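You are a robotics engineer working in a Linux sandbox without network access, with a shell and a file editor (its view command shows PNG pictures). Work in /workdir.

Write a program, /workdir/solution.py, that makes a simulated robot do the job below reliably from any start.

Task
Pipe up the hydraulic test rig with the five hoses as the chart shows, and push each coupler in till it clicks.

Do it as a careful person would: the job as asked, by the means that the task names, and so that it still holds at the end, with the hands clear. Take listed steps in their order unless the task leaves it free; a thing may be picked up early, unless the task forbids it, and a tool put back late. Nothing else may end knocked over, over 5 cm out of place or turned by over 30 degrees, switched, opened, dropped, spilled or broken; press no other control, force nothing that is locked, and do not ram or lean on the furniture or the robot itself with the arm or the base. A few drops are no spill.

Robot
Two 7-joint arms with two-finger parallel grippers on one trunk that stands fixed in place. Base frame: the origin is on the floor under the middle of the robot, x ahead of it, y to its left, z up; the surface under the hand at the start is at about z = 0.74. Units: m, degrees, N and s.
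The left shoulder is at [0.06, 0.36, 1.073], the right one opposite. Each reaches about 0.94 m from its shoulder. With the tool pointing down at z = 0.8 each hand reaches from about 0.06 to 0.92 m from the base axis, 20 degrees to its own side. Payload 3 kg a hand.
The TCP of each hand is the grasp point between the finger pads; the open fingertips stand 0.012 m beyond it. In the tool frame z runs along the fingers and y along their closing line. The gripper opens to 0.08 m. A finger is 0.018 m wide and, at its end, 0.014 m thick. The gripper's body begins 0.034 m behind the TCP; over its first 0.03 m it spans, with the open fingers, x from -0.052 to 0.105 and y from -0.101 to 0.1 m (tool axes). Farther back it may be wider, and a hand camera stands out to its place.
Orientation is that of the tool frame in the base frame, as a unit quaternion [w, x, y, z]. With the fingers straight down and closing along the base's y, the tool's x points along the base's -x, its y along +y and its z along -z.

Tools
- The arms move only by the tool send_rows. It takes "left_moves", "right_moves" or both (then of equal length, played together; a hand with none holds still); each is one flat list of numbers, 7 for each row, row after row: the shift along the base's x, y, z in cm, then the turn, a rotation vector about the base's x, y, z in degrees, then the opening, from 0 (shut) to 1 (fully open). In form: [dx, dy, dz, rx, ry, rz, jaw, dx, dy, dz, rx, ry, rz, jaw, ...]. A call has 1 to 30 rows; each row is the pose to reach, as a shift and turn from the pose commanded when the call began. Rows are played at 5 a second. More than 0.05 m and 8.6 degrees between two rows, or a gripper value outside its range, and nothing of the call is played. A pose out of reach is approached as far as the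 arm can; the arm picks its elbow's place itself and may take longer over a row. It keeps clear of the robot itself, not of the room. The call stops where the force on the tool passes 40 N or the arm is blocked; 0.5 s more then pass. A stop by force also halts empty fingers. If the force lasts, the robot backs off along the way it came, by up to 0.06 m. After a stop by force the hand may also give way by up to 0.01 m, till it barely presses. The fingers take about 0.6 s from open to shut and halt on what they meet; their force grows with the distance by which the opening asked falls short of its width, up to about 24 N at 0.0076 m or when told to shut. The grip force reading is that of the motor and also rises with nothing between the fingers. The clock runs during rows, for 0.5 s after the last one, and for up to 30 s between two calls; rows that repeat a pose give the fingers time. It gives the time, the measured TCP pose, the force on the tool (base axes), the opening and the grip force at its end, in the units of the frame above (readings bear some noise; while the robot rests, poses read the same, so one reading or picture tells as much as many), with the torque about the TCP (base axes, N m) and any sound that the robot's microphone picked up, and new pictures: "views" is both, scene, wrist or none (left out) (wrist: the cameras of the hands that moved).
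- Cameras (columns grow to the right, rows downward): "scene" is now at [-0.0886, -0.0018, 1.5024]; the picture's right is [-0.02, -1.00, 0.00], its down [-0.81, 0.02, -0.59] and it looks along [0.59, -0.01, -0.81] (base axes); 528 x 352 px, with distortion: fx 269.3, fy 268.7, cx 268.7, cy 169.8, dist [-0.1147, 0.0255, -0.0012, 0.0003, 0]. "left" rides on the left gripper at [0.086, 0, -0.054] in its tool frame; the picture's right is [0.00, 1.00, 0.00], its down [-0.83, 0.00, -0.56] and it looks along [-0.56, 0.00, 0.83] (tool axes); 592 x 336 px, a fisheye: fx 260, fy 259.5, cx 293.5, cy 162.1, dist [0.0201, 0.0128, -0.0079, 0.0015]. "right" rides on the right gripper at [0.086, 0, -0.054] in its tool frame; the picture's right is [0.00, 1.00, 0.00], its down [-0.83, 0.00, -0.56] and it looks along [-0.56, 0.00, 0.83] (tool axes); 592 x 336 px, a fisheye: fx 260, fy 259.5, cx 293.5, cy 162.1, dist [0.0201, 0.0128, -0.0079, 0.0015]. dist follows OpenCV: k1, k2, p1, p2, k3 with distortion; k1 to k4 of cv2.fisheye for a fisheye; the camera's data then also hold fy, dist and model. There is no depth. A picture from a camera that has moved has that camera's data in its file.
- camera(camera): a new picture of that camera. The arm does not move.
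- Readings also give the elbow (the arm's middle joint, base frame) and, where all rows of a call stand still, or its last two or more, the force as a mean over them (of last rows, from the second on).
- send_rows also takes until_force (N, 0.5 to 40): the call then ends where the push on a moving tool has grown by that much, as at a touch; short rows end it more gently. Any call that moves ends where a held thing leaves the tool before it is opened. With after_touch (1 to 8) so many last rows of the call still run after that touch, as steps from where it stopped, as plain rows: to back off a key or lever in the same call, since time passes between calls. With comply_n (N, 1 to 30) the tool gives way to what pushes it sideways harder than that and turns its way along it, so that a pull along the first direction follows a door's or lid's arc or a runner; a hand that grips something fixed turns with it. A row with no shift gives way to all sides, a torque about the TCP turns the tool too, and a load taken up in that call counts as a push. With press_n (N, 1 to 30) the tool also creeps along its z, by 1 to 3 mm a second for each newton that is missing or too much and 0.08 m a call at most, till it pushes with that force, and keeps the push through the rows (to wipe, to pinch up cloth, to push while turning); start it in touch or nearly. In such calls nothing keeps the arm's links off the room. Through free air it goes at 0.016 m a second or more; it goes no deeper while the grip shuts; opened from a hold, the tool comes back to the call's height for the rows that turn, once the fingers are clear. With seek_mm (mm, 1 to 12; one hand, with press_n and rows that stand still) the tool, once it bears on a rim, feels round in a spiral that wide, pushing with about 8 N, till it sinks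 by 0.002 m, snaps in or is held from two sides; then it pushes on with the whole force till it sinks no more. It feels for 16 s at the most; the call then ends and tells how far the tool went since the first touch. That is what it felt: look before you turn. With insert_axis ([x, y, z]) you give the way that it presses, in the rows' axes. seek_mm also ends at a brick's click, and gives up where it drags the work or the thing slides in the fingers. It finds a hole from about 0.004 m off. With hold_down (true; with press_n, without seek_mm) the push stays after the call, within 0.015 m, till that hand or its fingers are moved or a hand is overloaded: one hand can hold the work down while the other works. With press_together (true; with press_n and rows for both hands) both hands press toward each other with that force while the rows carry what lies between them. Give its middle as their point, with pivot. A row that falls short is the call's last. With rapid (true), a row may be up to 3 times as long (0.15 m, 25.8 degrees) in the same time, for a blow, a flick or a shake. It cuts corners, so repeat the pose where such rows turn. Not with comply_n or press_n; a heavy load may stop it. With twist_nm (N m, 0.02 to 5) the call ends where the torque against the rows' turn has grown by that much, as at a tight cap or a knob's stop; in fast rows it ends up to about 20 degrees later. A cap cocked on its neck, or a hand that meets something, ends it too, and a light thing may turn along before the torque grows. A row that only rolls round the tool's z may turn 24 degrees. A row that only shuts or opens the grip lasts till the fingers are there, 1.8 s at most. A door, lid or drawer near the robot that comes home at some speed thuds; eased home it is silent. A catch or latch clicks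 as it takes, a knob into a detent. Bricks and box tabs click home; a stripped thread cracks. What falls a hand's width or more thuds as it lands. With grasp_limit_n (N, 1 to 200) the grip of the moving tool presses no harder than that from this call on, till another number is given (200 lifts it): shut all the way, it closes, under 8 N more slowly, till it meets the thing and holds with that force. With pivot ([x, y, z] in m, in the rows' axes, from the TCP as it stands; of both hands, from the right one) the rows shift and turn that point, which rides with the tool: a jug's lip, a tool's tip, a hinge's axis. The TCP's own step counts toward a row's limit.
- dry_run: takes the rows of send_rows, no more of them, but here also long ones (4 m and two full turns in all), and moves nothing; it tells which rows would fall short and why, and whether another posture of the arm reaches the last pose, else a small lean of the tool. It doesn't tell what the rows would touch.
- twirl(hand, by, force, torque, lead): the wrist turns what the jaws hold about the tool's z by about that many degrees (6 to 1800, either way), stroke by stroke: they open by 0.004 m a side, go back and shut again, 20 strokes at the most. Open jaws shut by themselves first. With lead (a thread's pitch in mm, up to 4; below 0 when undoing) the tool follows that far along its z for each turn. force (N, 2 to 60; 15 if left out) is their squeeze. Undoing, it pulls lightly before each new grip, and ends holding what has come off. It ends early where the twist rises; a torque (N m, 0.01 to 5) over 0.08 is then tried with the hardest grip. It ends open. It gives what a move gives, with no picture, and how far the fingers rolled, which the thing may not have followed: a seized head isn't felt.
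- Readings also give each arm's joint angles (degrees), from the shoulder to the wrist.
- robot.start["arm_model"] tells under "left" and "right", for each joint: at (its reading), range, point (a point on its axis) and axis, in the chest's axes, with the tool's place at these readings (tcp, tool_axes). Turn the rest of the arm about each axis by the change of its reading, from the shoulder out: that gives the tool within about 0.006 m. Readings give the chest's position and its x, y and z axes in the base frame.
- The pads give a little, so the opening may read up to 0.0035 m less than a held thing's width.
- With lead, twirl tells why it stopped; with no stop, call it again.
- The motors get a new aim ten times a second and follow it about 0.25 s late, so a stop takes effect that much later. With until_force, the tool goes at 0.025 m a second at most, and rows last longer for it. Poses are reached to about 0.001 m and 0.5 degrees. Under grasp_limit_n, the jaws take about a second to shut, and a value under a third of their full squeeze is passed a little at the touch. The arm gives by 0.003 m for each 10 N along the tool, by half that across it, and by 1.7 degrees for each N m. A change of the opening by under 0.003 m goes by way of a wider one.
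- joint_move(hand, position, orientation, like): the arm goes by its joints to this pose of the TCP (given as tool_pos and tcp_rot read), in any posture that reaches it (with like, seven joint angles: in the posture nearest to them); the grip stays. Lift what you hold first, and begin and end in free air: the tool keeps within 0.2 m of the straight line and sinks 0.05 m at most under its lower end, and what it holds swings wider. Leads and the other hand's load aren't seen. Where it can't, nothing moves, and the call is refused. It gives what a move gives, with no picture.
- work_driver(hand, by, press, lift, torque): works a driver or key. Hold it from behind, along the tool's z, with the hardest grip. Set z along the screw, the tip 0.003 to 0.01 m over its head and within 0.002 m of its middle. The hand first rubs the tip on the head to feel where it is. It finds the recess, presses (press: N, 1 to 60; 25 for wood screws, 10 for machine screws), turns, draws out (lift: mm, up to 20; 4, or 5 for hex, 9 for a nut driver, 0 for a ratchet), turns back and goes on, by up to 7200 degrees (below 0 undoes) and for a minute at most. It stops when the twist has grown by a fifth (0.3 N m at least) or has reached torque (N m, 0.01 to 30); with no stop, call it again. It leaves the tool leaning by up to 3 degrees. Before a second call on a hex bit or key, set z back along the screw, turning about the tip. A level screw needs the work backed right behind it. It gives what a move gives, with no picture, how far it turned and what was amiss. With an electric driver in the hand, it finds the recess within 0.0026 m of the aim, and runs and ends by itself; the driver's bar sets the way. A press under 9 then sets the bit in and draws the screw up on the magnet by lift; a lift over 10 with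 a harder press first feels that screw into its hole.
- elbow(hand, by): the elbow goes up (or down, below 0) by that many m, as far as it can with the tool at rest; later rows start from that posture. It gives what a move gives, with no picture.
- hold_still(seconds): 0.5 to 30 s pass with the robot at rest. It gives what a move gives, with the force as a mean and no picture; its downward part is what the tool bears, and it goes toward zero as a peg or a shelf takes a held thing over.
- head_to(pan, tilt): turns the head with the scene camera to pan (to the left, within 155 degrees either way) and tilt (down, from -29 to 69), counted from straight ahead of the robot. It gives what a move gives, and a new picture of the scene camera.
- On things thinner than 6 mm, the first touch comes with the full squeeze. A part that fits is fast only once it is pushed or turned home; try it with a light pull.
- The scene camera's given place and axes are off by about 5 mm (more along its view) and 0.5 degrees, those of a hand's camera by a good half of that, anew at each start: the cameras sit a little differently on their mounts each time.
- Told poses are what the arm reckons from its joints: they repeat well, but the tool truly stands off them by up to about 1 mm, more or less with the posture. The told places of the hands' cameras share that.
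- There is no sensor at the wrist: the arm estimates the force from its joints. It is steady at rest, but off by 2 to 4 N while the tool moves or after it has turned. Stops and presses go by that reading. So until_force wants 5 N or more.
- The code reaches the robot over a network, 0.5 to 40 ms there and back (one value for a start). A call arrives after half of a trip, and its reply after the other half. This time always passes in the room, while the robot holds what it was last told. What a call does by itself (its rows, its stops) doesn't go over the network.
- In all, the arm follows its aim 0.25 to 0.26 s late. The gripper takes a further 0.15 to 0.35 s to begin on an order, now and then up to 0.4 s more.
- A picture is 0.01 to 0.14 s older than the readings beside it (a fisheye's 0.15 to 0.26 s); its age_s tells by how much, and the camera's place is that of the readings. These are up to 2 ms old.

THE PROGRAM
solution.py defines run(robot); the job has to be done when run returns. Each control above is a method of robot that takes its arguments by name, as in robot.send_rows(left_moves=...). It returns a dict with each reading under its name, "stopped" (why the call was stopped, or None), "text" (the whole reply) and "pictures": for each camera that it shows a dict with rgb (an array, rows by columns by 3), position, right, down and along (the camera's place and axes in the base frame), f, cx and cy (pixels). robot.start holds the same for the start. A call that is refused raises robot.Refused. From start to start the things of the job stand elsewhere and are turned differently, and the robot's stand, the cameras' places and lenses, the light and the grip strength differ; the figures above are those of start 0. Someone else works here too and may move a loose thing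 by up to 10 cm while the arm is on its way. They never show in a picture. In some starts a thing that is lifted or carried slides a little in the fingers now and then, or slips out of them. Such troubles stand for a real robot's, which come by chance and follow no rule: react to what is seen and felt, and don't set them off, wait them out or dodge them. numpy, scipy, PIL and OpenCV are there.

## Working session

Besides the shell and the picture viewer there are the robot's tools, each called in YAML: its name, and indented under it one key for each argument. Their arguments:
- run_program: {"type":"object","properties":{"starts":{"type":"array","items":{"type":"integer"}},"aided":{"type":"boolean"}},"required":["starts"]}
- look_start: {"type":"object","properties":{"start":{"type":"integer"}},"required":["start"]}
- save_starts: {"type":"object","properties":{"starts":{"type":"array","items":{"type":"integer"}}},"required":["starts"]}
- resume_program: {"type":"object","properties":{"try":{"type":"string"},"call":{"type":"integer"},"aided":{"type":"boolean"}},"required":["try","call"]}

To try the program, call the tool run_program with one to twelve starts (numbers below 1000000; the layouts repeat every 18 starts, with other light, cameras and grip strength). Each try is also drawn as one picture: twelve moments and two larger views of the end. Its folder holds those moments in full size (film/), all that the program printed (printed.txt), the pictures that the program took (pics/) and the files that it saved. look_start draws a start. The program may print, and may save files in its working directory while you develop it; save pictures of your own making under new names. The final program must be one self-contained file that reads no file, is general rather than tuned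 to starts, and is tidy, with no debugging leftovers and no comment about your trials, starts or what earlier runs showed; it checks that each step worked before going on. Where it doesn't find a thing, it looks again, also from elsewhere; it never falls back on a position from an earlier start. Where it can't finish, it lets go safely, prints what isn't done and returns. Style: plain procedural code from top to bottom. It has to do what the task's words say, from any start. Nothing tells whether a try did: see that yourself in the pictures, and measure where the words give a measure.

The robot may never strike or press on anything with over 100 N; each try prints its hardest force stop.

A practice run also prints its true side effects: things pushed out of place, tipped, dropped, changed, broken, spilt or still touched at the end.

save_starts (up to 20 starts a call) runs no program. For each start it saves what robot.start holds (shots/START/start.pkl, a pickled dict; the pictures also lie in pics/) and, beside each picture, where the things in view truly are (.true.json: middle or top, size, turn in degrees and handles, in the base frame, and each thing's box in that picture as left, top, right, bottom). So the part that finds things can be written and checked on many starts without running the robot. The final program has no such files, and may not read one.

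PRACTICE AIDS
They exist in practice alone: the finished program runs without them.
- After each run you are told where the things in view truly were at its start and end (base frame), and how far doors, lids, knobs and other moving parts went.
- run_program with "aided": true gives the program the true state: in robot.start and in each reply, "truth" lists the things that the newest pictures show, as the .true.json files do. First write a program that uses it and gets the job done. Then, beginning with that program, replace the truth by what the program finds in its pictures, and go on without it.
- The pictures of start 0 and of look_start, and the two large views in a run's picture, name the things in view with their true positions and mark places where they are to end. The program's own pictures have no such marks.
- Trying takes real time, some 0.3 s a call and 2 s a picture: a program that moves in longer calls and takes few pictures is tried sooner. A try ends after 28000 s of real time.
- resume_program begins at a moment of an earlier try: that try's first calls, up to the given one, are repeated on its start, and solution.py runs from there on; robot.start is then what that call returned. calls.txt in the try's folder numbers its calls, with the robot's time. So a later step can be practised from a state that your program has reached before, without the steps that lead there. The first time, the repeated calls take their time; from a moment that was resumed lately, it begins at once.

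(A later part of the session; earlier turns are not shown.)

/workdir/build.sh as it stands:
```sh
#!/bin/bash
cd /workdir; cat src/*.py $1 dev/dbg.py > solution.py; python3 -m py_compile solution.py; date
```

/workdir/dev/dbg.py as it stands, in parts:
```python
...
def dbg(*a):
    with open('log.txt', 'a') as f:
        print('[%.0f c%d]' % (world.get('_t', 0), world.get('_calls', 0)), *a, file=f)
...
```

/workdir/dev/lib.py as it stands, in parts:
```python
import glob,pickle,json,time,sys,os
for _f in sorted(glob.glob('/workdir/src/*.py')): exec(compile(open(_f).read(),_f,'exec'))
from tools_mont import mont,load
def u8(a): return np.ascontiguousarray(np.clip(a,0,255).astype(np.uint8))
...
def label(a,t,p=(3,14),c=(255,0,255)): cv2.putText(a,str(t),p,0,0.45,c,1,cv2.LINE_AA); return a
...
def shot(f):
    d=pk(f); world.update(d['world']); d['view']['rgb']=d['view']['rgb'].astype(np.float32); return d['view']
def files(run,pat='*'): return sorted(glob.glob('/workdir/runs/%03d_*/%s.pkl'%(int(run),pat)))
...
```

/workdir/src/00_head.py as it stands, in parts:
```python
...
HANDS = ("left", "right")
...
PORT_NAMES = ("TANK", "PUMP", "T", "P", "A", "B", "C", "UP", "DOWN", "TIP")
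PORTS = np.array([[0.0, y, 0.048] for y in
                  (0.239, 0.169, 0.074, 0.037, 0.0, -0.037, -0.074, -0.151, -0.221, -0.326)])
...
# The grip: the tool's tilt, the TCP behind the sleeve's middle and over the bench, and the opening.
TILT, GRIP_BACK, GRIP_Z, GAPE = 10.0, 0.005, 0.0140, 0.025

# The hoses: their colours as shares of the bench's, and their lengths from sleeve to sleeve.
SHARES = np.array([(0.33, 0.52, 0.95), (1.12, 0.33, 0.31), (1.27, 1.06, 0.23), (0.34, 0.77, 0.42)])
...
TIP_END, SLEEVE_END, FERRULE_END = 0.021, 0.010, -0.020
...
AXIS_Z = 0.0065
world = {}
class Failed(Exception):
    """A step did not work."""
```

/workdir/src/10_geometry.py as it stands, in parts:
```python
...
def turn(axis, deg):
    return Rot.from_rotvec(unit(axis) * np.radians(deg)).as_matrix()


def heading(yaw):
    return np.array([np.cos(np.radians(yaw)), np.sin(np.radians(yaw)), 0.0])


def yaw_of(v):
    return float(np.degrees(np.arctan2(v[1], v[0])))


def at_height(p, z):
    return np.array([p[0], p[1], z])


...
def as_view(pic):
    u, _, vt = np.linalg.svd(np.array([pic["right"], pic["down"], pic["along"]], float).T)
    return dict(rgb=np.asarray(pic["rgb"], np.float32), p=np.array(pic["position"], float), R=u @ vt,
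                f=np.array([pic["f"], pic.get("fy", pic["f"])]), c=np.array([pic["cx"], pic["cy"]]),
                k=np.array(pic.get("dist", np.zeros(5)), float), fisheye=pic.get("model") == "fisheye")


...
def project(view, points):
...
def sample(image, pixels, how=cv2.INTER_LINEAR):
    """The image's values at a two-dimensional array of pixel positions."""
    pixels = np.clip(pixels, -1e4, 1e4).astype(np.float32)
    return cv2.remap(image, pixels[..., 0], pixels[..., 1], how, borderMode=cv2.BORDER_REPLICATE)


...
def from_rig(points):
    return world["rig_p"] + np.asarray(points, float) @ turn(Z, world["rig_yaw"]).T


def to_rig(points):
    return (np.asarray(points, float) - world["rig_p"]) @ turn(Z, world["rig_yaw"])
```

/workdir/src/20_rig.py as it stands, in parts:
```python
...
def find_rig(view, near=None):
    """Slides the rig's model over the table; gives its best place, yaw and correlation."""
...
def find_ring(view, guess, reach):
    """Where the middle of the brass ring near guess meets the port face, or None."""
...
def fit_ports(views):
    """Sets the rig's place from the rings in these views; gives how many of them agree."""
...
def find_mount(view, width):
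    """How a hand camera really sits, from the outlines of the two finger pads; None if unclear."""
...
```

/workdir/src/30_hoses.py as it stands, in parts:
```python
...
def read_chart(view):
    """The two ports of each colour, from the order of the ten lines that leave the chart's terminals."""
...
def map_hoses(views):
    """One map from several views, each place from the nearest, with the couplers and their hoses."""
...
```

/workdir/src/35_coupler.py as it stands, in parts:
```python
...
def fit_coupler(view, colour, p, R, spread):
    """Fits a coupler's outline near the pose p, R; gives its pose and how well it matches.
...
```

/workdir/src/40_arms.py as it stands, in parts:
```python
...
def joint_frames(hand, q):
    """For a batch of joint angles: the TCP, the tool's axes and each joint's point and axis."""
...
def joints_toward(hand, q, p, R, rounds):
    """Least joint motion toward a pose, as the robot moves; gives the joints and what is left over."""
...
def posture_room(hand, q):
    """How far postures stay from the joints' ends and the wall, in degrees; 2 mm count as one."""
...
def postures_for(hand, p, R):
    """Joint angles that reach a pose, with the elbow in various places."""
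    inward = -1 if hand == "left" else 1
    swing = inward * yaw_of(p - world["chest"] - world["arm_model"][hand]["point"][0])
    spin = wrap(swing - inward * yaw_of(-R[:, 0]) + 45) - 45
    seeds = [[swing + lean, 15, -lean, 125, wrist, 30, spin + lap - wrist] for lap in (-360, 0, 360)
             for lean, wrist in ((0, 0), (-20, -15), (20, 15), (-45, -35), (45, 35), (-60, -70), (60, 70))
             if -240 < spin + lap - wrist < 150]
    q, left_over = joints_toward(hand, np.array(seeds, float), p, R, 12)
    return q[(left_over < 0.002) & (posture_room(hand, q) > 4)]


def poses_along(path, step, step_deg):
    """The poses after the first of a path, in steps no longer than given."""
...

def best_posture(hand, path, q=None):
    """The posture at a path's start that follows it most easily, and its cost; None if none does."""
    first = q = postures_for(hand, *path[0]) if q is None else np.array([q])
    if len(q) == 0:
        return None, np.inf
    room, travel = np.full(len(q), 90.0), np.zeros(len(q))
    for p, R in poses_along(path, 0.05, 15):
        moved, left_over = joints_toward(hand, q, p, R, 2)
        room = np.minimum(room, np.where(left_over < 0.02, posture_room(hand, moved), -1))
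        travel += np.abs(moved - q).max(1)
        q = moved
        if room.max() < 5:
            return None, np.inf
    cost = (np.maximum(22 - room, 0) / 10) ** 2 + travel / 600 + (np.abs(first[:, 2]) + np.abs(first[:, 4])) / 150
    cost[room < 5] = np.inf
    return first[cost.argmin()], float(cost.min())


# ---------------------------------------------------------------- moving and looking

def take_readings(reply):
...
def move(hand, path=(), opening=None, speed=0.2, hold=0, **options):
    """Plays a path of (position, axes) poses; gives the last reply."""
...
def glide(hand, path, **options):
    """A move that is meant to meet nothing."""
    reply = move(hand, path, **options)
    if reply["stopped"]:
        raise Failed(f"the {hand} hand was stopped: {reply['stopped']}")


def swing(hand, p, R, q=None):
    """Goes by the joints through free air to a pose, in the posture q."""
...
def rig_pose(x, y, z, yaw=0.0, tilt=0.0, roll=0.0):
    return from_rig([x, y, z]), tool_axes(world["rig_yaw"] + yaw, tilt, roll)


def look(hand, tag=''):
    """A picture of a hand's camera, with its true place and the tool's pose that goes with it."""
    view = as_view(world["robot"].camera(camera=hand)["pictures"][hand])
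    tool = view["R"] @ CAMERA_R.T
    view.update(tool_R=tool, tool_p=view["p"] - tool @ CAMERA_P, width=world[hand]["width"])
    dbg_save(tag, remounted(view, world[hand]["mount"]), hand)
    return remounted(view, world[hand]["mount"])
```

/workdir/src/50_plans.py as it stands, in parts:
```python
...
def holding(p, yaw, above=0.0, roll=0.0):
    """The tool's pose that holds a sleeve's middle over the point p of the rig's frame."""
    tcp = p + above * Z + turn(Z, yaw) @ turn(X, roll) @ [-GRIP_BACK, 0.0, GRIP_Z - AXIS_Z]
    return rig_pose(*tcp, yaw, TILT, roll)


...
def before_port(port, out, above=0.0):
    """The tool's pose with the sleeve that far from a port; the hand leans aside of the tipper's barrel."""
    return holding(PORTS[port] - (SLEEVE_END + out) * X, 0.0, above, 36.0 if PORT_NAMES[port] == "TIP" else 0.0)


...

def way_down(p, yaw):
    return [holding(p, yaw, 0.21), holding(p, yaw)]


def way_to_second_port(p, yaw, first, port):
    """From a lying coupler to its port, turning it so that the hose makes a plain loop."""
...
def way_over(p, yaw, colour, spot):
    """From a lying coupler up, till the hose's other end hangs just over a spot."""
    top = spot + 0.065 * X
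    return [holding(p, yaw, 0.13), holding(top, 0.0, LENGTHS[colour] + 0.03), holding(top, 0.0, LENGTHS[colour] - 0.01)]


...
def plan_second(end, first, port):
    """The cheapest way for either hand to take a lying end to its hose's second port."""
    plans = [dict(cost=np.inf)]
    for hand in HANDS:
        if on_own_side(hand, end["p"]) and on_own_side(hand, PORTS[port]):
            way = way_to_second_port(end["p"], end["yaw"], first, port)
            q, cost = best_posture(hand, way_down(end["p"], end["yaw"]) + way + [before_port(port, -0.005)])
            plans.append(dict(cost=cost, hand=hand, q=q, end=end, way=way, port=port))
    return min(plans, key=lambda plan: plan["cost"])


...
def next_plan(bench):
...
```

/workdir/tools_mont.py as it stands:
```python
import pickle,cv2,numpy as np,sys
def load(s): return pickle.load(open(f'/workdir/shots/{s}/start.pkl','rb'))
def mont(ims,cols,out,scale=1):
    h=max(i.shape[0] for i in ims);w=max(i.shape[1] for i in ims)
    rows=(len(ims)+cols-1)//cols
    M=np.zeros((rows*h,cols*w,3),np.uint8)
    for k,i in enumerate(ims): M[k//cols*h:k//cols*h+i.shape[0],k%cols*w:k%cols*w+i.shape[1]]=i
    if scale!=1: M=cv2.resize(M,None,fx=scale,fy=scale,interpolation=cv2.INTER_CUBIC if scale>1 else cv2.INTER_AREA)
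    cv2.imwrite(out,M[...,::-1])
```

```bash
cd /workdir && python3 - <<'E'
s=open('src/40_arms.py').read()
s=s.replace('''             for lean, wrist in ((0, 0), (-20, -15), (20, 15), (-45, -35), (45, 35), (-60, -70), (60, 70))
             if -240''','''             for lean in (-40, -20, 0, 20, 40, 60) for wrist in (-80, -40, 0, 40, 80)
             if -240''')
s=s.replace("travel / 600 + (np.abs(first[:, 2]) + np.abs(first[:, 4])) / 150","travel / 400 + np.abs(np.c_[first, q][:, [2, 4, 9, 11]]).sum(1) / 400")
open('src/40_arms.py','w').write(s)
E
cat > tmp/x.py <<'E'
import sys; sys.path.insert(0,'/workdir'); exec(open('/workdir/dev/lib.py').read())
os.environ['V']='1'
fs=files(8,'*over'); ims=[]
for a,b in zip(fs[::2],fs[1::2]):
    vs=[shot(a),shot(b)]
    v=shot(a.replace('001_over','007_chart')); world.update(chart={'blue': [0, 2], 'red': [1, 3], 'yellow': [4, 7], 'green': [5, 8], 'black': [6, 9]},plugged=set())
    B=map_hoses(vs); t=time.time(); P=next_plan(B); print(a,world['rig_p'],time.time()-t,P.get('q'))
E
python3 tmp/x.py | grep -v 'room -1' | cut -c1-150
```

```text
  end black [-0.13  -0.405] -93.0 score 2.6 room 0.041 cost inf None None None
  end blue [-0.173  0.243] 81.0 score 2.2 room 0.077 cost inf None None None
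  end yellow [-0.177 -0.153] 129.0 score 2.1 room 0.048 cost 3.10 right 7 (array([-0.15      ,  0.05929741,  0.0065    ]), 100.76940334479511)
  end green [-0.081  0.343] 96.0 score 2.0 room 0.079 cost inf None None None
  end blue [-0.216 -0.051] -99.0 score 2.2 room 0.074 cost 4.24 left 0 (array([-0.175     ,  0.02876204,  0.0065    ]), -107.18022145202733)
/workdir/runs/008_start1/001_over.pkl [0.60978948 0.05567466 0.74174908] 1.1587660312652588 [  27.21127191   -5.96368999    4.74744781  142.42452917  
  end black [-0.117 -0.346] -99.0 score 2.7 room 0.042 cost 5.74 right 9 (array([-0.175     , -0.05031902,  0.0065    ]), 103.26688378582968)
  end red [-0.095  0.237] 54.0 score 2.3 room 0.002 cost inf None None None
  end red [-0.225 -0.004] -114.0 score 2.7 room 0.035 cost 5.55 left 1 (array([-0.22      ,  0.01497078,  0.0065    ]), -125.5325369497648)
  end green [-0.12   0.322] 84.0 score 2.1 room 0.004 cost inf None None None
  end blue [-0.115  0.428] 102.0 score 2.0 room 0.073 cost 7.63 left 2 (array([-0.175     ,  0.28423796,  0.0065    ]), 107.18022145202733)
  end green [-0.151  0.017] -102.0 score 2.4 room 0.036 cost inf None None None
/workdir/runs/008_start11/001_over.pkl [0.66125847 0.10626916 0.74242427] 1.3573944568634033 [ 28.41046805  -7.21027681   3.01831779 144.38079144  15.
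  end green [-0.199  0.186] 111.0 score 2.2 room 0.035 cost inf None None None
  end blue [-0.155  0.384] 99.0 score 2.3 room 0.147 cost inf None None None
  end blue [-0.127  0.084] -96.0 score 2.2 room 0.002 cost inf None None None
  end green [-0.137 -0.111] -87.0 score 1.9 room 0.018 cost inf None None None
  end black [-0.047 -0.56 ] -81.0 score 2.3 room 0.182 cost 4.54 right 9 (array([-0.2       , -0.06118875,  0.0065    ]), 108.7710846374639)
/workdir/runs/008_start14/001_over.pkl [ 0.5600278  -0.04344326  0.74174301] 0.8608083724975586 [-56.21325172  -0.02290723  29.86284472 137.22515148 -
  end black [-0.166 -0.357] -84.0 score 2.7 room 0.048 cost inf None None None
  end yellow [-0.077 -0.426] -90.0 score 2.7 room 0.073 cost inf None None None
  end blue [-0.201  0.365] 93.0 score 2.5 room 0.112 cost inf None None None
  end green [-0.062  0.432] 93.0 score 2.5 room 0.084 cost inf None None None
  end blue [-0.199  0.064] -90.0 score 2.6 room 0.040 cost 7.16 left 0 (array([-0.15     ,  0.0180362,  0.0065   ]), -100.26085578581181)
  end black [-0.212  0.   ] 99.0 score 2.6 room 0.039 cost 3.09 right 9 (array([-0.175     , -0.05031902,  0.0065    ]), 103.26688378582968)
/workdir/runs/008_start8/001_over.pkl [0.55927527 0.10631834 0.74146549] 1.4665634632110596 [ 14.21901344   6.07871807  42.80869109 132.19975947   4.3
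```

```bash
cd /workdir && cat > tmp/x.py <<'E'
import sys; sys.path.insert(0,'/workdir'); exec(open('/workdir/dev/lib.py').read())
shot('runs/008_start1/007_chart.pkl')
for hand,p,yaw in [('left',[-0.173,0.243,AXIS_Z],81),('right',[-0.13,-0.405,AXIS_Z],-93)]:
  for h in (0,0.06,0.21):
    Q=postures_for(hand,*holding(np.array(p),yaw,h)); Q=Q[np.argsort(Q[:,6])]
    print(hand,h,len(Q))
    for q in Q[::max(1,len(Q)//4)]: print('   ',q.round(),posture_room(hand,q[None]).round(),joint_frames(hand,q[None])[2][0,3].round(2))
E
python3 tmp/x.py
```

```text
left 0 16
    [ 82.  41. -50. 149.  71.  23.  48.] [25.] [0.16 0.13 1.28]
    [ 58.  27. -33. 153.  38.   8.  71.] [21.] [0.21 0.21 1.32]
    [ 51.  25. -29. 155.  22.   6.  83.] [19.] [0.22 0.23 1.33]
    [ 38.  22. -24. 155. -10.   5. 107.] [12.] [0.23 0.27 1.34]
left 0.06 12
    [ 91.  26. -65. 156.  43.  21.  67.] [18.] [0.13 0.19 1.34]
    [ 71.  14. -54. 158.   5.  15.  94.] [16.] [0.16 0.27 1.37]
    [ 61.  11. -47. 158.  -7.  15. 103.] [16.] [0.17 0.29 1.37]
    [ 51.  10. -38. 158. -15.  16. 109.] [10.] [0.17 0.3  1.37]
left 0.21 18
    [-36. -29.  52. 156.  18.  45.  80.] [18.] [0.01 0.24 1.37]
    [-18. -22.  33. 156.   3.  43.  92.] [18.] [0.02 0.3  1.39]
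    [  1. -19.  12. 156.  -9.  44. 100.] [18.] [0.03 0.34 1.4 ]
    [ 19. -19.  -6. 156. -17.  45. 107.] [12.] [0.04 0.38 1.4 ]
    [ 37. -21. -25. 155. -26.  47. 113.] [6.] [0.05 0.41 1.4 ]
right 0 16
    [ 70.  44. -51. 143.  65.  27.  57.] [31.] [ 0.21 -0.14  1.27]
    [ 51.  31. -36. 146.  37.  14.  75.] [28.] [ 0.24 -0.22  1.31]
    [ 41.  28. -29. 148.  19.  11.  88.] [26.] [ 0.25 -0.25  1.32]
    [ 30.  25. -23. 149.  -2.  10. 104.] [15.] [ 0.25 -0.29  1.33]
right 0.06 14
    [ 78.  33. -63. 148.  46.  28.  68.] [26.] [ 0.17 -0.18  1.32]
    [ 60.  19. -50. 151.  15.  20.  90.] [23.] [ 0.19 -0.26  1.35]
    [ 47.  16. -40. 151.   0.  19. 101.] [18.] [ 0.2  -0.29  1.36]
    [ 43.  15. -37. 151.  -4.  19. 104.] [15.] [ 0.2  -0.3   1.36]
    [ 25.  12. -21. 151. -16.  20. 113.] [6.] [ 0.2  -0.33  1.37]
right 0.21 17
    [ 123.   25. -117.  149.   17.   46.   85.] [25.] [ 0.07 -0.24  1.37]
    [-34. -15.  40. 149.  -0.  44.  98.] [21.] [ 0.07 -0.3   1.39]
    [-11. -12.  16. 149.  -9.  45. 105.] [14.] [ 0.07 -0.34  1.4 ]
    [ 11. -12.  -7. 149. -16.  46. 109.] [10.] [ 0.08 -0.37  1.4 ]
    [ 34. -13. -29. 148. -23.  47. 114.] [5.] [ 0.08 -0.4   1.4 ]
```

```bash
cd /workdir && python3 - <<'E'
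s=open('src/40_arms.py').read()
a=s.index('def best_posture'); b=s.index('# ---------------------------------------------------------------- moving and looking')
s=s[:a]+'''def rehearse(hand, q, path):
    """Where postures end that follow a path, and at what cost; infinite if they cannot."""
    first, room, travel = q, np.full(len(q), 90.0), np.zeros(len(q))
    for p, R in poses_along(path, 0.04, 15):
        moved, left_over = joints_toward(hand, q, p, R, 2)
        room = np.minimum(room, np.where(left_over < 0.02, posture_room(hand, moved), -1))
        travel += np.abs(moved - q).max(1)
        q = moved
        if room.max() < 5:
            break
    cost = (np.maximum(20 - room, 0) / 10) ** 2 + travel / 400 + np.abs(np.c_[first, q][:, [2, 4, 9, 11]]).sum(1) / 400
    return q, np.where(room < 5, np.inf, cost)


def best_posture(hand, path):
    """The posture at a path's start that follows it most easily, and its cost."""
    postures = postures_for(hand, *path[0])
    if len(postures) == 0:
        return None, np.inf
    costs = rehearse(hand, postures, path)[1]
    return postures[costs.argmin()], float(costs.min())


'''+s[b:]
open('src/40_arms.py','w').write(s)
s=open('src/50_plans.py').read()
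s=s.replace('''def way_down(p, yaw):
    return [holding(p, yaw, 0.21), holding(p, yaw)]


''','').replace('way_down(end["p"], end["yaw"])','[holding(end["p"], end["yaw"])]').replace('holding(p, yaw, 0.13)','holding(p, yaw, OVER)')
s=s.replace('''            q, cost = best_posture(hand, [holding(end["p"], end["yaw"])] + way''','''            q, cost = best_posture(hand, [holding(end["p"], end["yaw"], z) for z in (0, OVER)] + way''')
open('src/50_plans.py','w').write(s)
s=open('src/00_head.py').read()
s=s.replace('''0.0140, 0.025
''','''0.0140, 0.025
OVER = 0.115
''')
open('src/00_head.py','w').write(s)
E
cat > tmp/x.py <<'E'
import sys; sys.path.insert(0,'/workdir'); exec(open('/workdir/dev/lib.py').read())
os.environ['V']='1'
fs=files(8,'*over'); ims=[]
for a,b in zip(fs[::2],fs[1::2]):
    vs=[shot(a),shot(b)]
    v=shot(a.replace('001_over','007_chart')); world.update(chart={'blue': [0, 2], 'red': [1, 3], 'yellow': [4, 7], 'green': [5, 8], 'black': [6, 9]},plugged=set())
    B=map_hoses(vs); t=time.time(); P=next_plan(B); print(a[14:25],world['rig_p'].round(2),round(time.time()-t,1),P.get('q').round())
E
python3 tmp/x.py | grep -v 'room -1' | cut -c1-85
```

```text
  end black [-0.13  -0.405] -93.0 score 2.6 room 0.041 cost 5.85 right 6 (array([-0.1
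  end blue [-0.173  0.243] 81.0 score 2.2 room 0.077 cost 4.57 left 0 (array([-0.175 
  end yellow [-0.177 -0.153] 129.0 score 2.1 room 0.048 cost 3.02 right 7 (array([-0.
  end green [-0.081  0.343] 96.0 score 2.0 room 0.079 cost 5.72 left 5 (array([-0.175
  end blue [-0.216 -0.051] -99.0 score 2.2 room 0.074 cost 4.05 left 0 (array([-0.175
008_start1/ [0.61 0.06 0.74] 1.4 [  25.   26.    9.  141.   23.   15. -118.]
  end black [-0.117 -0.346] -99.0 score 2.7 room 0.042 cost 5.09 right 9 (array([-0.1
  end red [-0.095  0.237] 54.0 score 2.3 room 0.002 cost inf None None None
  end red [-0.225 -0.004] -114.0 score 2.7 room 0.035 cost 5.24 left 3 (array([-0.2  
  end green [-0.12   0.322] 84.0 score 2.1 room 0.004 cost 5.55 left 5 (array([-0.175
  end blue [-0.115  0.428] 102.0 score 2.0 room 0.073 cost 6.58 left 2 (array([-0.2  
  end green [-0.151  0.017] -102.0 score 2.4 room 0.036 cost 5.07 left 5 (array([-0.1
008_start11 [0.66 0.11 0.74] 1.5 [ 14.  30.  12. 134.  15.  14. -92.]
  end green [-0.199  0.186] 111.0 score 2.2 room 0.035 cost inf None None None
  end blue [-0.155  0.384] 99.0 score 2.3 room 0.147 cost 5.52 left 0 (array([-0.2   
  end blue [-0.127  0.084] -96.0 score 2.2 room 0.002 cost inf None None None
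  end green [-0.137 -0.111] -87.0 score 1.9 room 0.018 cost 3.92 right 8 (array([-0.1
  end black [-0.047 -0.56 ] -81.0 score 2.3 room 0.182 cost 3.95 right 9 (array([-0.2
008_start14 [ 0.56 -0.04  0.74] 0.9 [ 98.  44. -52. 141.  60.  32.  81.]
  end black [-0.166 -0.357] -84.0 score 2.7 room 0.048 cost inf None None None
  end yellow [-0.077 -0.426] -90.0 score 2.7 room 0.073 cost 2.51 right 7 (array([-0.
  end blue [-0.201  0.365] 93.0 score 2.5 room 0.112 cost inf None None None
  end green [-0.062  0.432] 93.0 score 2.5 room 0.084 cost 7.41 left 5 (array([-0.15 
  end blue [-0.199  0.064] -90.0 score 2.6 room 0.040 cost 6.38 left 0 (array([-0.15 
  end black [-0.212  0.   ] 99.0 score 2.6 room 0.039 cost 2.94 right 9 (array([-0.17
008_start8/ [0.56 0.11 0.74] 1.6 [ 56.  32. -37. 146.  39.  15.  75.]
```

```bash
cd /workdir && cat > src/60_steps.py <<'E'


# ---------------------------------------------------------------- the steps of the job

def shifted(hand, shift):
    p, R = world[hand]["aim"]
    return [(p + shift, R)]


def touch_down(hand, depth):
    """Lowers the hand by at most depth till it touches; gives the TCP's height over the bench."""
    if not move(hand, shifted(hand, -depth * Z), speed=0.01, until_force=6)["stopped"]:
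        raise Failed("the fingers did not meet the bench")
    return to_rig(world[hand]["p"])[2]


def pick_up(hand, end, q):
    """Looks closely at a lying coupler and grips its sleeve."""
    arm, p, yaw = world[hand], end["p"], end["yaw"]
    swing(hand, *holding(p, yaw, OVER), rehearse(hand, q[None], [holding(p, yaw), holding(p, yaw, OVER)])[0][0])
    glide(hand, [holding(p, yaw, 0.045)], opening=GAPE, hold=2)
    middle, axes, match = fit_coupler(look(hand, 'close_' + end['colour']), end["colour"], from_rig(p), turn(Z, world["rig_yaw"] + yaw),
                                      [10, 10, 1, 6, 4, 20])
    if match < 0.6:
        raise Failed(f"the {end['colour']} coupler is not where it was")
    p, yaw = at_height(to_rig(middle), AXIS_Z), yaw_of(axes[:, 0]) - world["rig_yaw"]
    glide(hand, [holding(p, yaw, 0.025), holding(p, yaw, 0.006)], speed=0.08)
    height = touch_down(hand, 0.012)
    dbg('touch', round(height, 4))
    glide(hand, shifted(hand, 0.0007 * Z))
    glide(hand, [], opening=0.0, hold=3)
    if not 0.0105 < arm["width"] < 0.0152:
        raise Failed(f"the fingers missed the {end['colour']} coupler")
    tool = (turn(Z, world["rig_yaw"] + yaw).T @ arm["R"])
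    arm["held"] = ((middle - arm["p"]) @ arm["R"] * [1, 0, 1], tool.T)
    look(hand, 'grip_' + end['colour'])


def plug_in(hand, colour, port):
    arm, ahead = world[hand], heading(world["rig_yaw"])
    for miss in (0, 0.002, -0.002):
        glide(hand, [before_port(port, 0.05)], hold=2)
        view = look(hand, 'held_' + colour)
        p, R, match = fit_coupler(view, colour, view["tool_p"] + view["tool_R"] @ arm["held"][0], view["tool_R"] @ arm["held"][1], [1, 2, 1, 30, 2, 1])
        ring = find_ring(view, from_rig(PORTS[port]), 0.006)
        dbg('ring', None if ring is None else (1000 * (to_rig(ring) - PORTS[port])).round(1))
        if ring is None:
            ring = from_rig(PORTS[port])
        tip = p + R[:, 0] * TIP_END
        goal = arm["p"] + ring - tip
        glide(hand, shifted(hand, goal - 0.004 * ahead - arm["p"]), speed=0.1, hold=1)
        dbg('off', (1000 * (arm['p'] - goal)).round(1))
        reply = move(hand, shifted(hand, goal - 0.002 * ahead - arm["p"]) + shifted(hand, goal + 0.006 * ahead - arm["p"]), speed=0.01, until_force=7)
        depth = (arm["p"] - goal) @ ahead
        dbg('depth', round(depth, 4))
        if depth > 0.003:
            reply = move(hand, shifted(hand, 0.014 * ahead), speed=0.01, until_force=18)
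            dbg('depth', round((arm["p"] - goal) @ ahead, 4), 'snap' in reply["text"])
            if "snap" in reply["text"]:
                world["plugged"].add(port)
                move(hand, hold=2)
                if port == 0:
                    move(hand, shifted(hand, -0.004 * ahead), speed=0.005, until_force=8); move(hand, hold=2)
                move(hand, opening=0.022, hold=3)
                arm["aim"] = (arm["p"], arm["R"])
                glide(hand, shifted(hand, -0.004 * ahead - 0.03 * arm["R"][:, 2]), speed=0.06)
                glide(hand, shifted(hand, -0.03 * ahead + 0.12 * Z))
                return
    raise Failed("no snap")


def lookout(hand):
    return rig_pose(-0.08, 0.26 if hand == "left" else -0.26, 0.26, tilt=-22)


def parked(hand):
    return rig_pose(-0.10, 0.45 if hand == "left" else -0.42, 0.28, tilt=-10)


def survey():
    for hand in HANDS:
        swing(hand, *lookout(hand))
    return map_hoses([look(hand, 'over') for hand in HANDS])


def set_up(robot):
    world.update(robot=robot, arm_model=robot.start["arm_model"], chest=np.array(robot.start["chest position"]), left={}, right={}, plugged=set())
    take_readings(robot.start)
    p, yaw, score = find_rig(as_view(robot.start["pictures"]["scene"]))
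    world.update(rig_p=p, rig_yaw=yaw); dbg(p, yaw, score)
    for hand in HANDS:
        arm = world[hand]
        arm.update(aim=(arm["p"], arm["R"]), opening=0.08, mount=find_mount(as_view(robot.start["pictures"][hand]), arm["width"]))
    for hand in HANDS:
        swing(hand, *lookout(hand))
    views = []
    for hand, sides in (("left", (0.2, 0.03)), ("right", (-0.26, -0.08))):
        for s in sides:
            glide(hand, [rig_pose(-0.055, s, 0.125, tilt=TILT)], hold=2)
            views.append(look(hand, 'ports'))
        if hand == 'right':
            glide(hand, [rig_pose(0.02, -0.06, 0.32, tilt=15)], hold=1)
            world["chart"] = read_chart(look(hand, 'chart'))
        swing(hand, *lookout(hand))
        move(hand, opening=GAPE, hold=1)
    fit_ports(views)


def run(robot):
    set_up(robot)
    for _ in range(12):
        plan = next_plan(survey())
        if plan["cost"] == np.inf:
            break
        hand, end = plan["hand"], plan["end"]
        dbg('PLAN', hand, end['colour'], PORT_NAMES[plan['port']], plan['q'].round(), plan.get('landing'))
        idle = HANDS[hand == "left"]
        try:
            swing(idle, *parked(idle))
            pick_up(hand, end, plan["q"])
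            glide(hand, plan["way"], speed=0.15)
            plug_in(hand, end["colour"], plan["port"])
        except Failed as failure:
            dbg('FAILED', failure)
            move(hand, opening=GAPE, hold=3)
            move(hand, shifted(hand, 0.12 * Z))
    print(sorted(world["plugged"]))
E
./build.sh
```

```text
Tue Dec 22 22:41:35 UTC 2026
```

run_program:
  starts: [1,8,11]
  aided: true

```text
start 1: the program ran to its end; ended at 267 s after 188 calls; force stops 0; side effects: none; picture: runs/009_start1/film.png
truly, at the start (base frame, m): blue hose middle [0.415, 0.152, 0.744]; blue hose coupler middle [0.438, 0.3, 0.746], turned 44.0 degrees; blue hose coupler middle [0.393, 0.004, 0.746], turned 49.0 degrees; red hose middle [0.616, 0.316, 0.747]; red hose coupler middle [0.675, 0.444, 0.746], turned 5.0 degrees; red hose coupler middle [0.577, 0.182, 0.746], turned 119.0 degrees; yellow hose middle [0.509, -0.212, 0.745]; yellow hose coupler middle [0.431, -0.093, 0.746], turned 18.0 degrees; yellow hose coupler middle [0.556, -0.349, 0.746], turned 169.0 degrees; green hose middle [0.538, 0.246, 0.744]; green hose coupler middle [0.53, 0.4, 0.746], turned 51.0 degrees; green hose coupler middle [0.546, 0.091, 0.746], turned 89.0 degrees; black hose middle [0.493, -0.168, 0.744]; black hose coupler middle [0.503, 0.011, 0.746], turned 67.0 degrees; black hose coupler middle [0.48, -0.348, 0.746], turned 82.0 degrees
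truly, at the end (base frame, m): blue hose middle [0.532, 0.206, 0.774]; blue hose coupler middle [0.6, 0.295, 0.789], turned 76.0 degrees; blue hose coupler middle [0.601, 0.13, 0.789], turned -159.0 degrees; red hose middle [0.616, 0.316, 0.747]; red hose coupler middle [0.675, 0.444, 0.746], turned 5.0 degrees; red hose coupler middle [0.577, 0.182, 0.746], turned 119.0 degrees; yellow hose middle [0.534, -0.026, 0.772]; yellow hose coupler middle [0.601, -0.095, 0.79], turned 0.0 degrees; yellow hose coupler middle [0.601, 0.056, 0.79], turned 149.0 degrees; green hose middle [0.405, -0.15, 0.744]; green hose coupler middle [0.544, -0.105, 0.749], turned 130.0 degrees; green hose coupler middle [0.312, -0.176, 0.655], turned -88.0 degrees; black hose middle [0.533, -0.144, 0.772]; black hose coupler middle [0.601, -0.27, 0.79], turned 87.0 degrees; black hose coupler middle [0.601, -0.018, 0.79], turned -176.0 degrees
[0, 2, 4, 6, 7, 9]

start 8: the program ran to its end; ended at 205 s after 141 calls; force stops 1, the hardest at 44 N; side effects: none; picture: runs/009_start8/film.png
truly, at the start (base frame, m): blue hose middle [0.362, 0.321, 0.744]; blue hose coupler middle [0.361, 0.471, 0.746], turned 53.0 degrees; blue hose coupler middle [0.363, 0.172, 0.746], turned 58.0 degrees; red hose middle [0.501, 0.283, 0.744]; red hose coupler middle [0.504, 0.423, 0.746], turned -41.0 degrees; red hose coupler middle [0.496, 0.143, 0.746], turned 45.0 degrees; yellow hose middle [0.479, -0.176, 0.744]; yellow hose coupler middle [0.475, -0.031, 0.746], turned 62.0 degrees; yellow hose coupler middle [0.483, -0.321, 0.746], turned 53.0 degrees; green hose middle [0.507, 0.383, 0.744]; green hose coupler middle [0.502, 0.538, 0.746], turned 65.0 degrees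; green hose coupler middle [0.513, 0.229, 0.747], turned -84.0 degrees; black hose middle [0.37, -0.072, 0.744]; black hose coupler middle [0.347, 0.107, 0.746], turned 69.0 degrees; black hose coupler middle [0.393, -0.251, 0.746], turned 103.0 degrees; hose chart middle [0.821, -0.03, 0.873], turned -86.0 degrees
truly, at the end (base frame, m): blue hose middle [0.358, 0.321, 0.744]; blue hose coupler middle [0.361, 0.471, 0.746], turned 56.0 degrees; blue hose coupler middle [0.359, 0.171, 0.746], turned 118.0 degrees; red hose middle [0.41, 0.056, 0.75]; red hose coupler middle [0.372, 0.153, 0.747], turned 170.0 degrees; red hose coupler middle [0.531, 0.049, 0.746], turned 108.0 degrees; yellow hose middle [0.479, 0.015, 0.753]; yellow hose coupler middle [0.539, 0.12, 0.748], turned -56.0 degrees; yellow hose coupler middle [0.545, -0.045, 0.789], turned 165.0 degrees; green hose middle [0.434, -0.045, 0.759]; green hose coupler middle [0.345, 0.073, 0.748], turned -125.0 degrees; green hose coupler middle [0.551, -0.115, 0.79], turned 91.0 degrees; black hose middle [0.485, -0.096, 0.774]; black hose coupler middle [0.551, -0.219, 0.79], turned 86.0 degrees; black hose coupler middle [0.551, 0.032, 0.79], turned 91.0 degrees; hose chart middle [0.821, -0.03, 0.873], turned -86.0 degrees
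[6, 8, 9]

start 11: the program ran to its end; ended at 199 s after 137 calls; force stops 0; side effects: green hose a on the floor; green hose b on the floor; picture: runs/009_start11/film.png
truly, at the start (base frame, m): blue hose middle [0.573, 0.388, 0.744]; blue hose coupler middle [0.549, 0.536, 0.746], turned 82.0 degrees; blue hose coupler middle [0.597, 0.24, 0.746], turned 115.0 degrees; red hose middle [0.494, 0.227, 0.744]; red hose coupler middle [0.569, 0.346, 0.751], turned 12.0 degrees; red hose coupler middle [0.432, 0.102, 0.746], turned 101.0 degrees; yellow hose middle [0.603, -0.142, 0.744]; yellow hose coupler middle [0.567, -0.002, 0.746], turned 75.0 degrees; yellow hose coupler middle [0.639, -0.283, 0.746], turned 66.0 degrees; green hose middle [0.527, 0.275, 0.745]; green hose coupler middle [0.544, 0.43, 0.746], turned 150.0 degrees; green hose coupler middle [0.507, 0.121, 0.746], turned -29.0 degrees; black hose middle [0.573, -0.063, 0.744]; black hose coupler middle [0.602, 0.115, 0.746], turned 56.0 degrees; black hose coupler middle [0.542, -0.24, 0.746], turned 86.0 degrees
truly, at the end (base frame, m): blue hose middle [0.581, 0.256, 0.776]; blue hose coupler middle [0.651, 0.345, 0.789], turned -25.0 degrees; blue hose coupler middle [0.651, 0.18, 0.789], turned 169.0 degrees; red hose middle [0.513, 0.266, 0.762]; red hose coupler middle [0.375, 0.262, 0.739], turned 19.0 degrees; red hose coupler middle [0.649, 0.274, 0.79], turned 117.0 degrees; yellow hose middle [0.595, -0.13, 0.744]; yellow hose coupler middle [0.555, 0.009, 0.746], turned 46.0 degrees; yellow hose coupler middle [0.635, -0.268, 0.746], turned 76.0 degrees; black hose middle [0.573, -0.117, 0.755]; black hose coupler middle [0.632, 0.031, 0.747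], turned -46.0 degrees; black hose coupler middle [0.651, -0.22, 0.789], turned -94.0 degrees; hose chart middle [0.955, 0.014, 0.873], turned -90.0 degrees
[0, 1, 2, 9]
```

```bash
cd /workdir; cat > dev/seq.py <<'E'
import sys; sys.path.insert(0,'/workdir'); exec(open('/workdir/dev/lib.py').read())
# usage: seq.py rundir [from to [cols]] : top-down colour pictures of all surveys
def top(vs,step=0.002):
    xs=np.arange(0.04,-0.31,-step); ys=np.arange(0.52,-0.58,-step)
    g=np.stack(np.meshgrid(xs,ys,[AXIS_Z],indexing='ij'),-1)[:,:,0]
    P=[sample(cv2.GaussianBlur(v['rgb'],(0,0),0.6),project(v,from_rig(g))) for v in vs]
    P=[p*190/np.median(p[40:120,200:320],(0,1)) for p in P]
    return u8(np.where((ys>0)[None,:,None],P[0],P[1]))
if __name__=='__main__':
    fs=sorted(glob.glob('runs/%s/*over.pkl'%sys.argv[1])); prs=list(zip(fs[::2],fs[1::2]))
    if len(sys.argv)>2: prs=[p for p in prs if int(sys.argv[2])<=int(os.path.basename(p[0])[:3])<=int(sys.argv[3])]
    mont([label(top([shot(a),shot(b)]),os.path.basename(a)[:3],(3,170)) for a,b in prs],2,'tmp/a.png')
E
python3 dev/seq.py 009_start11; grep -E 'PLAN|FAILED|fit|ring|depth|touch|off|pic .*left$' runs/009_start11/log.txt | grep -v '   \.' | grep -vE 'pic .* (close|grip|held)' | cut -c1-140
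```

```text
[6 c4] pic 1 ports left
[8 c6] pic 2 ports left
[22 c19] pic 6 over left
[22 c20] PLAN left green B [ 13.  30.  13. 135.  14.  14. -91.] (array([-0.175     , -0.25835944,  0.0065    ]), -106.36435244217368)
[30 c24] fit green [-0.8 -0.4 -0.3  0.1  2.7  1.9] sharp 1.58 tone 0.80 0.78
[34 c26] touch 0.0123
[40 c30] FAILED the left hand was stopped: out of reach
[45 c35] pic 10 over left
[45 c36] PLAN left red PUMP [  23.   26.   11.  142.   24.   13. -111.] (array([-0.175     , -0.01861663,  0.0065    ]), -109.10870289022425
[54 c40] fit red [-0.1 -2.7 -0.2  0.3  2.3  0.5] sharp 1.73 tone 0.90 0.74
[57 c42] touch 0.0125
[68 c49] fit red [-0.4 -0.  -0.7  0.9 -1.2 -0.2] sharp 1.46 tone 0.63 0.55
[68 c49] ring [-0.   0.2 -0.3]
[70 c50] off [-4.4 -0.1 -0.2]
[72 c51] depth 0.004
[74 c52] depth 0.0095 True
[83 c59] pic 15 over left
[83 c60] PLAN left blue TANK [ -8.  31. -10. 131. -16.  18. 101.] (array([-0.175     ,  0.02876204,  0.0065    ]), -107.18022145202733)
[92 c64] fit blue [-2.9 -2.7 -0.4  0.3  2.6 -3.4] sharp 1.87 tone 0.80 0.64
[95 c66] touch 0.0124
[107 c73] fit blue [-0.6  0.  -0.8  5.7 -0.1  0.3] sharp 1.58 tone 0.62 0.49
[107 c73] ring [-0.   0.  -0.1]
[108 c74] off [-3.9  0.1  0.2]
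[110 c75] depth 0.0041
[112 c76] depth 0.0103 True
[124 c85] pic 20 over left
[124 c86] PLAN left blue T [  4.  30.  20. 139.   0.  10. -75.] None
[132 c90] fit blue [-5.5  1.4 -0.3  0.3  2.2  0.8] sharp 1.61 tone 0.85 0.72
[136 c92] touch 0.0123
[143 c98] fit blue [-0.8  0.1 -1.   6.6 -0.1  0.2] sharp 1.52 tone 0.57 0.51
[143 c98] ring [-0.   0.1 -0.8]
[144 c99] off [-3.5  0.1  0.3]
[146 c100] depth -0.0017
[147 c102] fit blue [-0.4  0.3 -1.2  3.3 -0.2 -0.6] sharp 1.49 tone 0.57 0.48
[147 c102] ring [-0.   0.1 -0.8]
[148 c103] off [-3.9 -0.1 -0. ]
[150 c104] depth 0.0037
[152 c105] depth 0.0099 True
[160 c112] pic 26 over left
[160 c113] PLAN right black TIP [ 61.  40. -39. 130.  35.  27.  91.] (array([-0.175     , -0.05031902,  0.0065    ]), 103.26688378582968)
[168 c117] fit black [-2.1 -0.7 -0.3 -0.   1.7  0.7] sharp 2.01 tone 0.90 0.79
[172 c119] touch 0.0124
[184 c126] fit black [-0.3 -0.1 -0.8  3.1 -0.2  0.5] sharp 1.68 tone 0.99 0.52
[184 c126] ring [0.  0.3 0.2]
[186 c127] off [-3.3  0.5  0.3]
[188 c128] depth 0.0035
[190 c129] depth 0.0089 True
[199 c136] pic 31 over left
```

View /workdir/tmp/a.png

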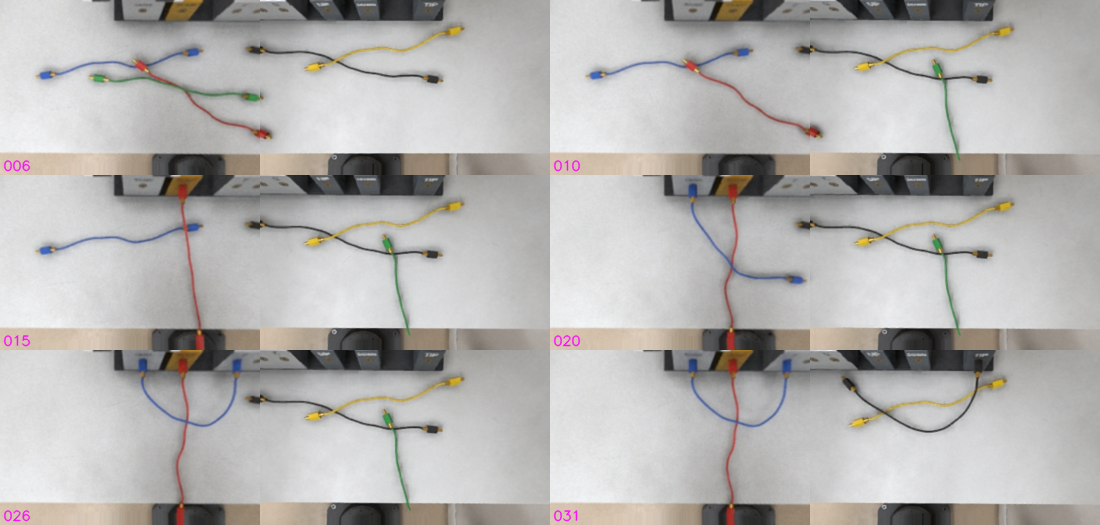

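```bash
cd /workdir && python3 dev/seq.py 009_start1; cp tmp/a.png tmp/b.png; python3 dev/seq.py 009_start8; python3 - <<'E'
import cv2,numpy as np
cv2.imwrite('tmp/a.png',np.vstack([cv2.imread('tmp/b.png'),cv2.imread('tmp/a.png')]))
E
grep -hE 'PLAN|FAILED|depth' runs/009_start{1,8}/log.txt | cut -c1-150; grep -A22 'PLAN left red' runs/009_start11/log.txt | cut -c1-170; grep -B3 -A1 'STOP.*4[0-9]' runs/009_start8/log.txt | grep -A4 -B4 'passed\|40 N\|44 N' | cut -c1-230 | tail -8
```

```text
[20 c20] PLAN right yellow UP [  25.   26.    9.  141.   23.   15. -118.] (array([-0.15      ,  0.05929741,  0.0065    ]), 100.76940334479511)
[47 c35] depth 0.0033
[50 c36] depth 0.0091 True
[57 c44] PLAN left blue TANK [ 82.  40. -49. 149.  72.  21.  42.] (array([-0.175     ,  0.02876204,  0.0065    ]), -107.18022145202733)
[83 c59] depth 0.0038
[86 c60] depth 0.0093 True
[97 c70] PLAN right yellow A [ 22.  33.  23. 135. -14.  11. -60.] None
[118 c84] depth 0.0034
[121 c85] depth 0.0099 True
[130 c93] PLAN left blue T [  6.  25.  25. 151.  -2.   7. -92.] None
[152 c107] depth -0.0002
[156 c111] depth 0.0038
[158 c112] depth 0.0092 True
[167 c120] PLAN right black C [ 70.  44. -51. 143.  65.  26.  57.] (array([-0.15      , -0.35794542,  0.0065    ]), -98.01861415340193)
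[193 c135] depth 0.0039
[195 c136] depth 0.0094 True
[205 c144] PLAN right black TIP [ 83.  41. -52. 148.  66.  27.  73.] None
[226 c158] depth -0.0011
[231 c162] depth 0.0038
[233 c163] depth 0.0094 True
[241 c171] PLAN left green B [ 24.  30. -23. 140.   5.  14.  92.] (array([-0.175     , -0.25835944,  0.0065    ]), -106.36435244217368)
[260 c182] FAILED the left hand was stopped: out of reach
[21 c20] PLAN right yellow UP [ 56.  32. -37. 146.  39.  15.  75.] (array([-0.15      ,  0.01723793,  0.0065    ]), 103.37423869728923)
[48 c35] depth 0.0026
[53 c39] depth 0.003
[58 c43] depth 0.0028
[58 c43] FAILED no snap
[65 c49] PLAN right black TIP [ 36.  35.  17. 130. -22.   9. -19.] (array([-0.175     , -0.05031902,  0.0065    ]), 103.26688378582968)
[89 c64] depth -0.0003
[94 c68] depth 0.0044
[96 c69] depth 0.0102 True
[104 c77] PLAN right black C [ 27.  32.  21. 137. -13.   9. -54.] None
[126 c91] depth 0.0042
[129 c92] depth 0.0106 True
[138 c100] PLAN left green B [  2.  29. -20. 141.  -2.  10.  83.] (array([-0.15      , -0.26857072,  0.0065    ]), -99.80018994511255)
[159 c111] FAILED the left hand was stopped: stopped in row 8 (right hand): the force on the tool passed its limit at 44 N (the readings are from afte
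[166 c117] PLAN right green DOWN [ 91.  35. -44. 145.  49.  22.  85.] (array([-0.15      ,  0.01057072,  0.0065    ]), 99.80018994511255)
[193 c132] depth 0.0037
[195 c133] depth 0.0089 True
[45 c36] PLAN left red PUMP [  23.   26.   11.  142.   24.   13. -111.] (array([-0.175     , -0.01861663,  0.0065    ]), -109.10870289022425)
[49 c37]    . joint r [-99.7, -419.5, 280.4] F [0.7, 0.0, 0.6] w 0.025 0.0 q 10 1 -5 123 1 66 4 
[52 c38]    . joint l [-220.4, 0.4, 129.6] F [-0.8, 0.0, -0.4] w 0.0245 0.0 q 24 6 9 146 19 29 -104 
[54 c39]    . send_ l [-220.0, 1.7, 58.5] F [0.3, 1.5, 0.5] w 0.0245 0.1 q 23 18 10 144 22 18 -108 
[54 c40] pic 12 close_red left
[54 c40] fit red [-0.1 -2.7 -0.2  0.3  2.3  0.5] sharp 1.73 tone 0.90 0.74
[55 c41]    . send_ l [-222.2, 2.9, 19.6] F [-0.1, 0.8, 0.0] w 0.0245 0.1 q 24 25 10 143 25 13 -111 
[57 c42]    . send_ l [-222.3, 2.8, 12.5] F [-0.3, -0.4, 0.6] w 0.0245 0.1 q 23 26 10 142 25 12 -111 STOP stopped in row 6 (left hand): the force on the tool changed by a
[57 c42] touch 0.0125
[58 c43]    . send_ l [-221.9, 2.6, 13.5] F [-0.8, -0.6, -0.3] w 0.0245 0.1 q 23 26 10 142 25 12 -111 
[59 c44]    . send_ l [-221.9, 2.6, 13.5] F [-0.6, -0.4, -0.3] w 0.0135 35.8 q 23 26 10 142 25 12 -111 
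[59 c45] pic 13 grip_red left
[64 c46]    . send_ l [-120.5, -29.4, 276.0] F [-0.3, -1.4, 1.3] w 0.0135 36.4 q 22 1 10 128 -8 42 38 
[67 c47]    . send_ l [-64.6, 168.8, 55.6] F [0.1, -1.2, -0.5] w 0.0135 36.1 q 10 26 -2 134 -5 10 15 
[68 c48]    . send_ l [-64.7, 168.8, 55.5] F [0.5, -1.0, -0.9] w 0.0135 35.7 q 10 26 -2 134 -5 10 15 
[68 c49] pic 14 held_red left
[68 c49] fit red [-0.4 -0.  -0.7  0.9 -1.2 -0.2] sharp 1.46 tone 0.63 0.55
[68 c49] ring [-0.   0.2 -0.3]
[70 c50]    . send_ l [-30.7, 169.0, 54.9] F [-0.8, -1.1, -0.9] w 0.0135 35.6 q 9 30 -1 128 -4 13 13 
[70 c50] off [-4.4 -0.1 -0.2]
[72 c51]    . send_ l [-22.3, 169.0, 55.2] F [-0.4, -0.1, 0.5] w 0.0135 36.1 q 9 30 -1 126 -4 14 13 STOP stopped in row 6 (left hand): the force on the tool changed by as
[72 c51] depth 0.004
[74 c52]    . send_ l [-16.8, 169.1, 53.9] F [1.4, 0.8, -2.6] w 0.0135 36.0 q 9 31 -1 124 -4 15 13 STOP stopped in row 8 (left hand): the force on the tool changed by as 
[152 c108]    . send_ l [-57.7, 424.5, 13.6] F [0.0, -1.0, 0.3] w 0.0134 44.3 q 2 29 -20 141 -2 9 79 
[152 c109] pic 27 grip_green left
[157 c110]    . send_ l [-84.9, -79.0, 291.3] F [0.3, -1.7, -1.0] w 0.0134 44.1 q 42 -2 -1 128 -12 52 78 
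[159 c111]    . send_ l [-84.5, -237.2, 343.4] F [1.6, -2.2, -1.3] w 0.0134 44.2 q 50 13 1 101 -9 60 65 STOP stopped in row 8 (right hand): the force on the tool passed its limit at 44 N (the readings are from after the stop) (han
[159 c111] FAILED the left hand was stopped: stopped in row 8 (right hand): the force on the tool passed its limit at 44 N (the readings are from after the stop) (hand on the other arm); the commanded pose is now the measured one
```

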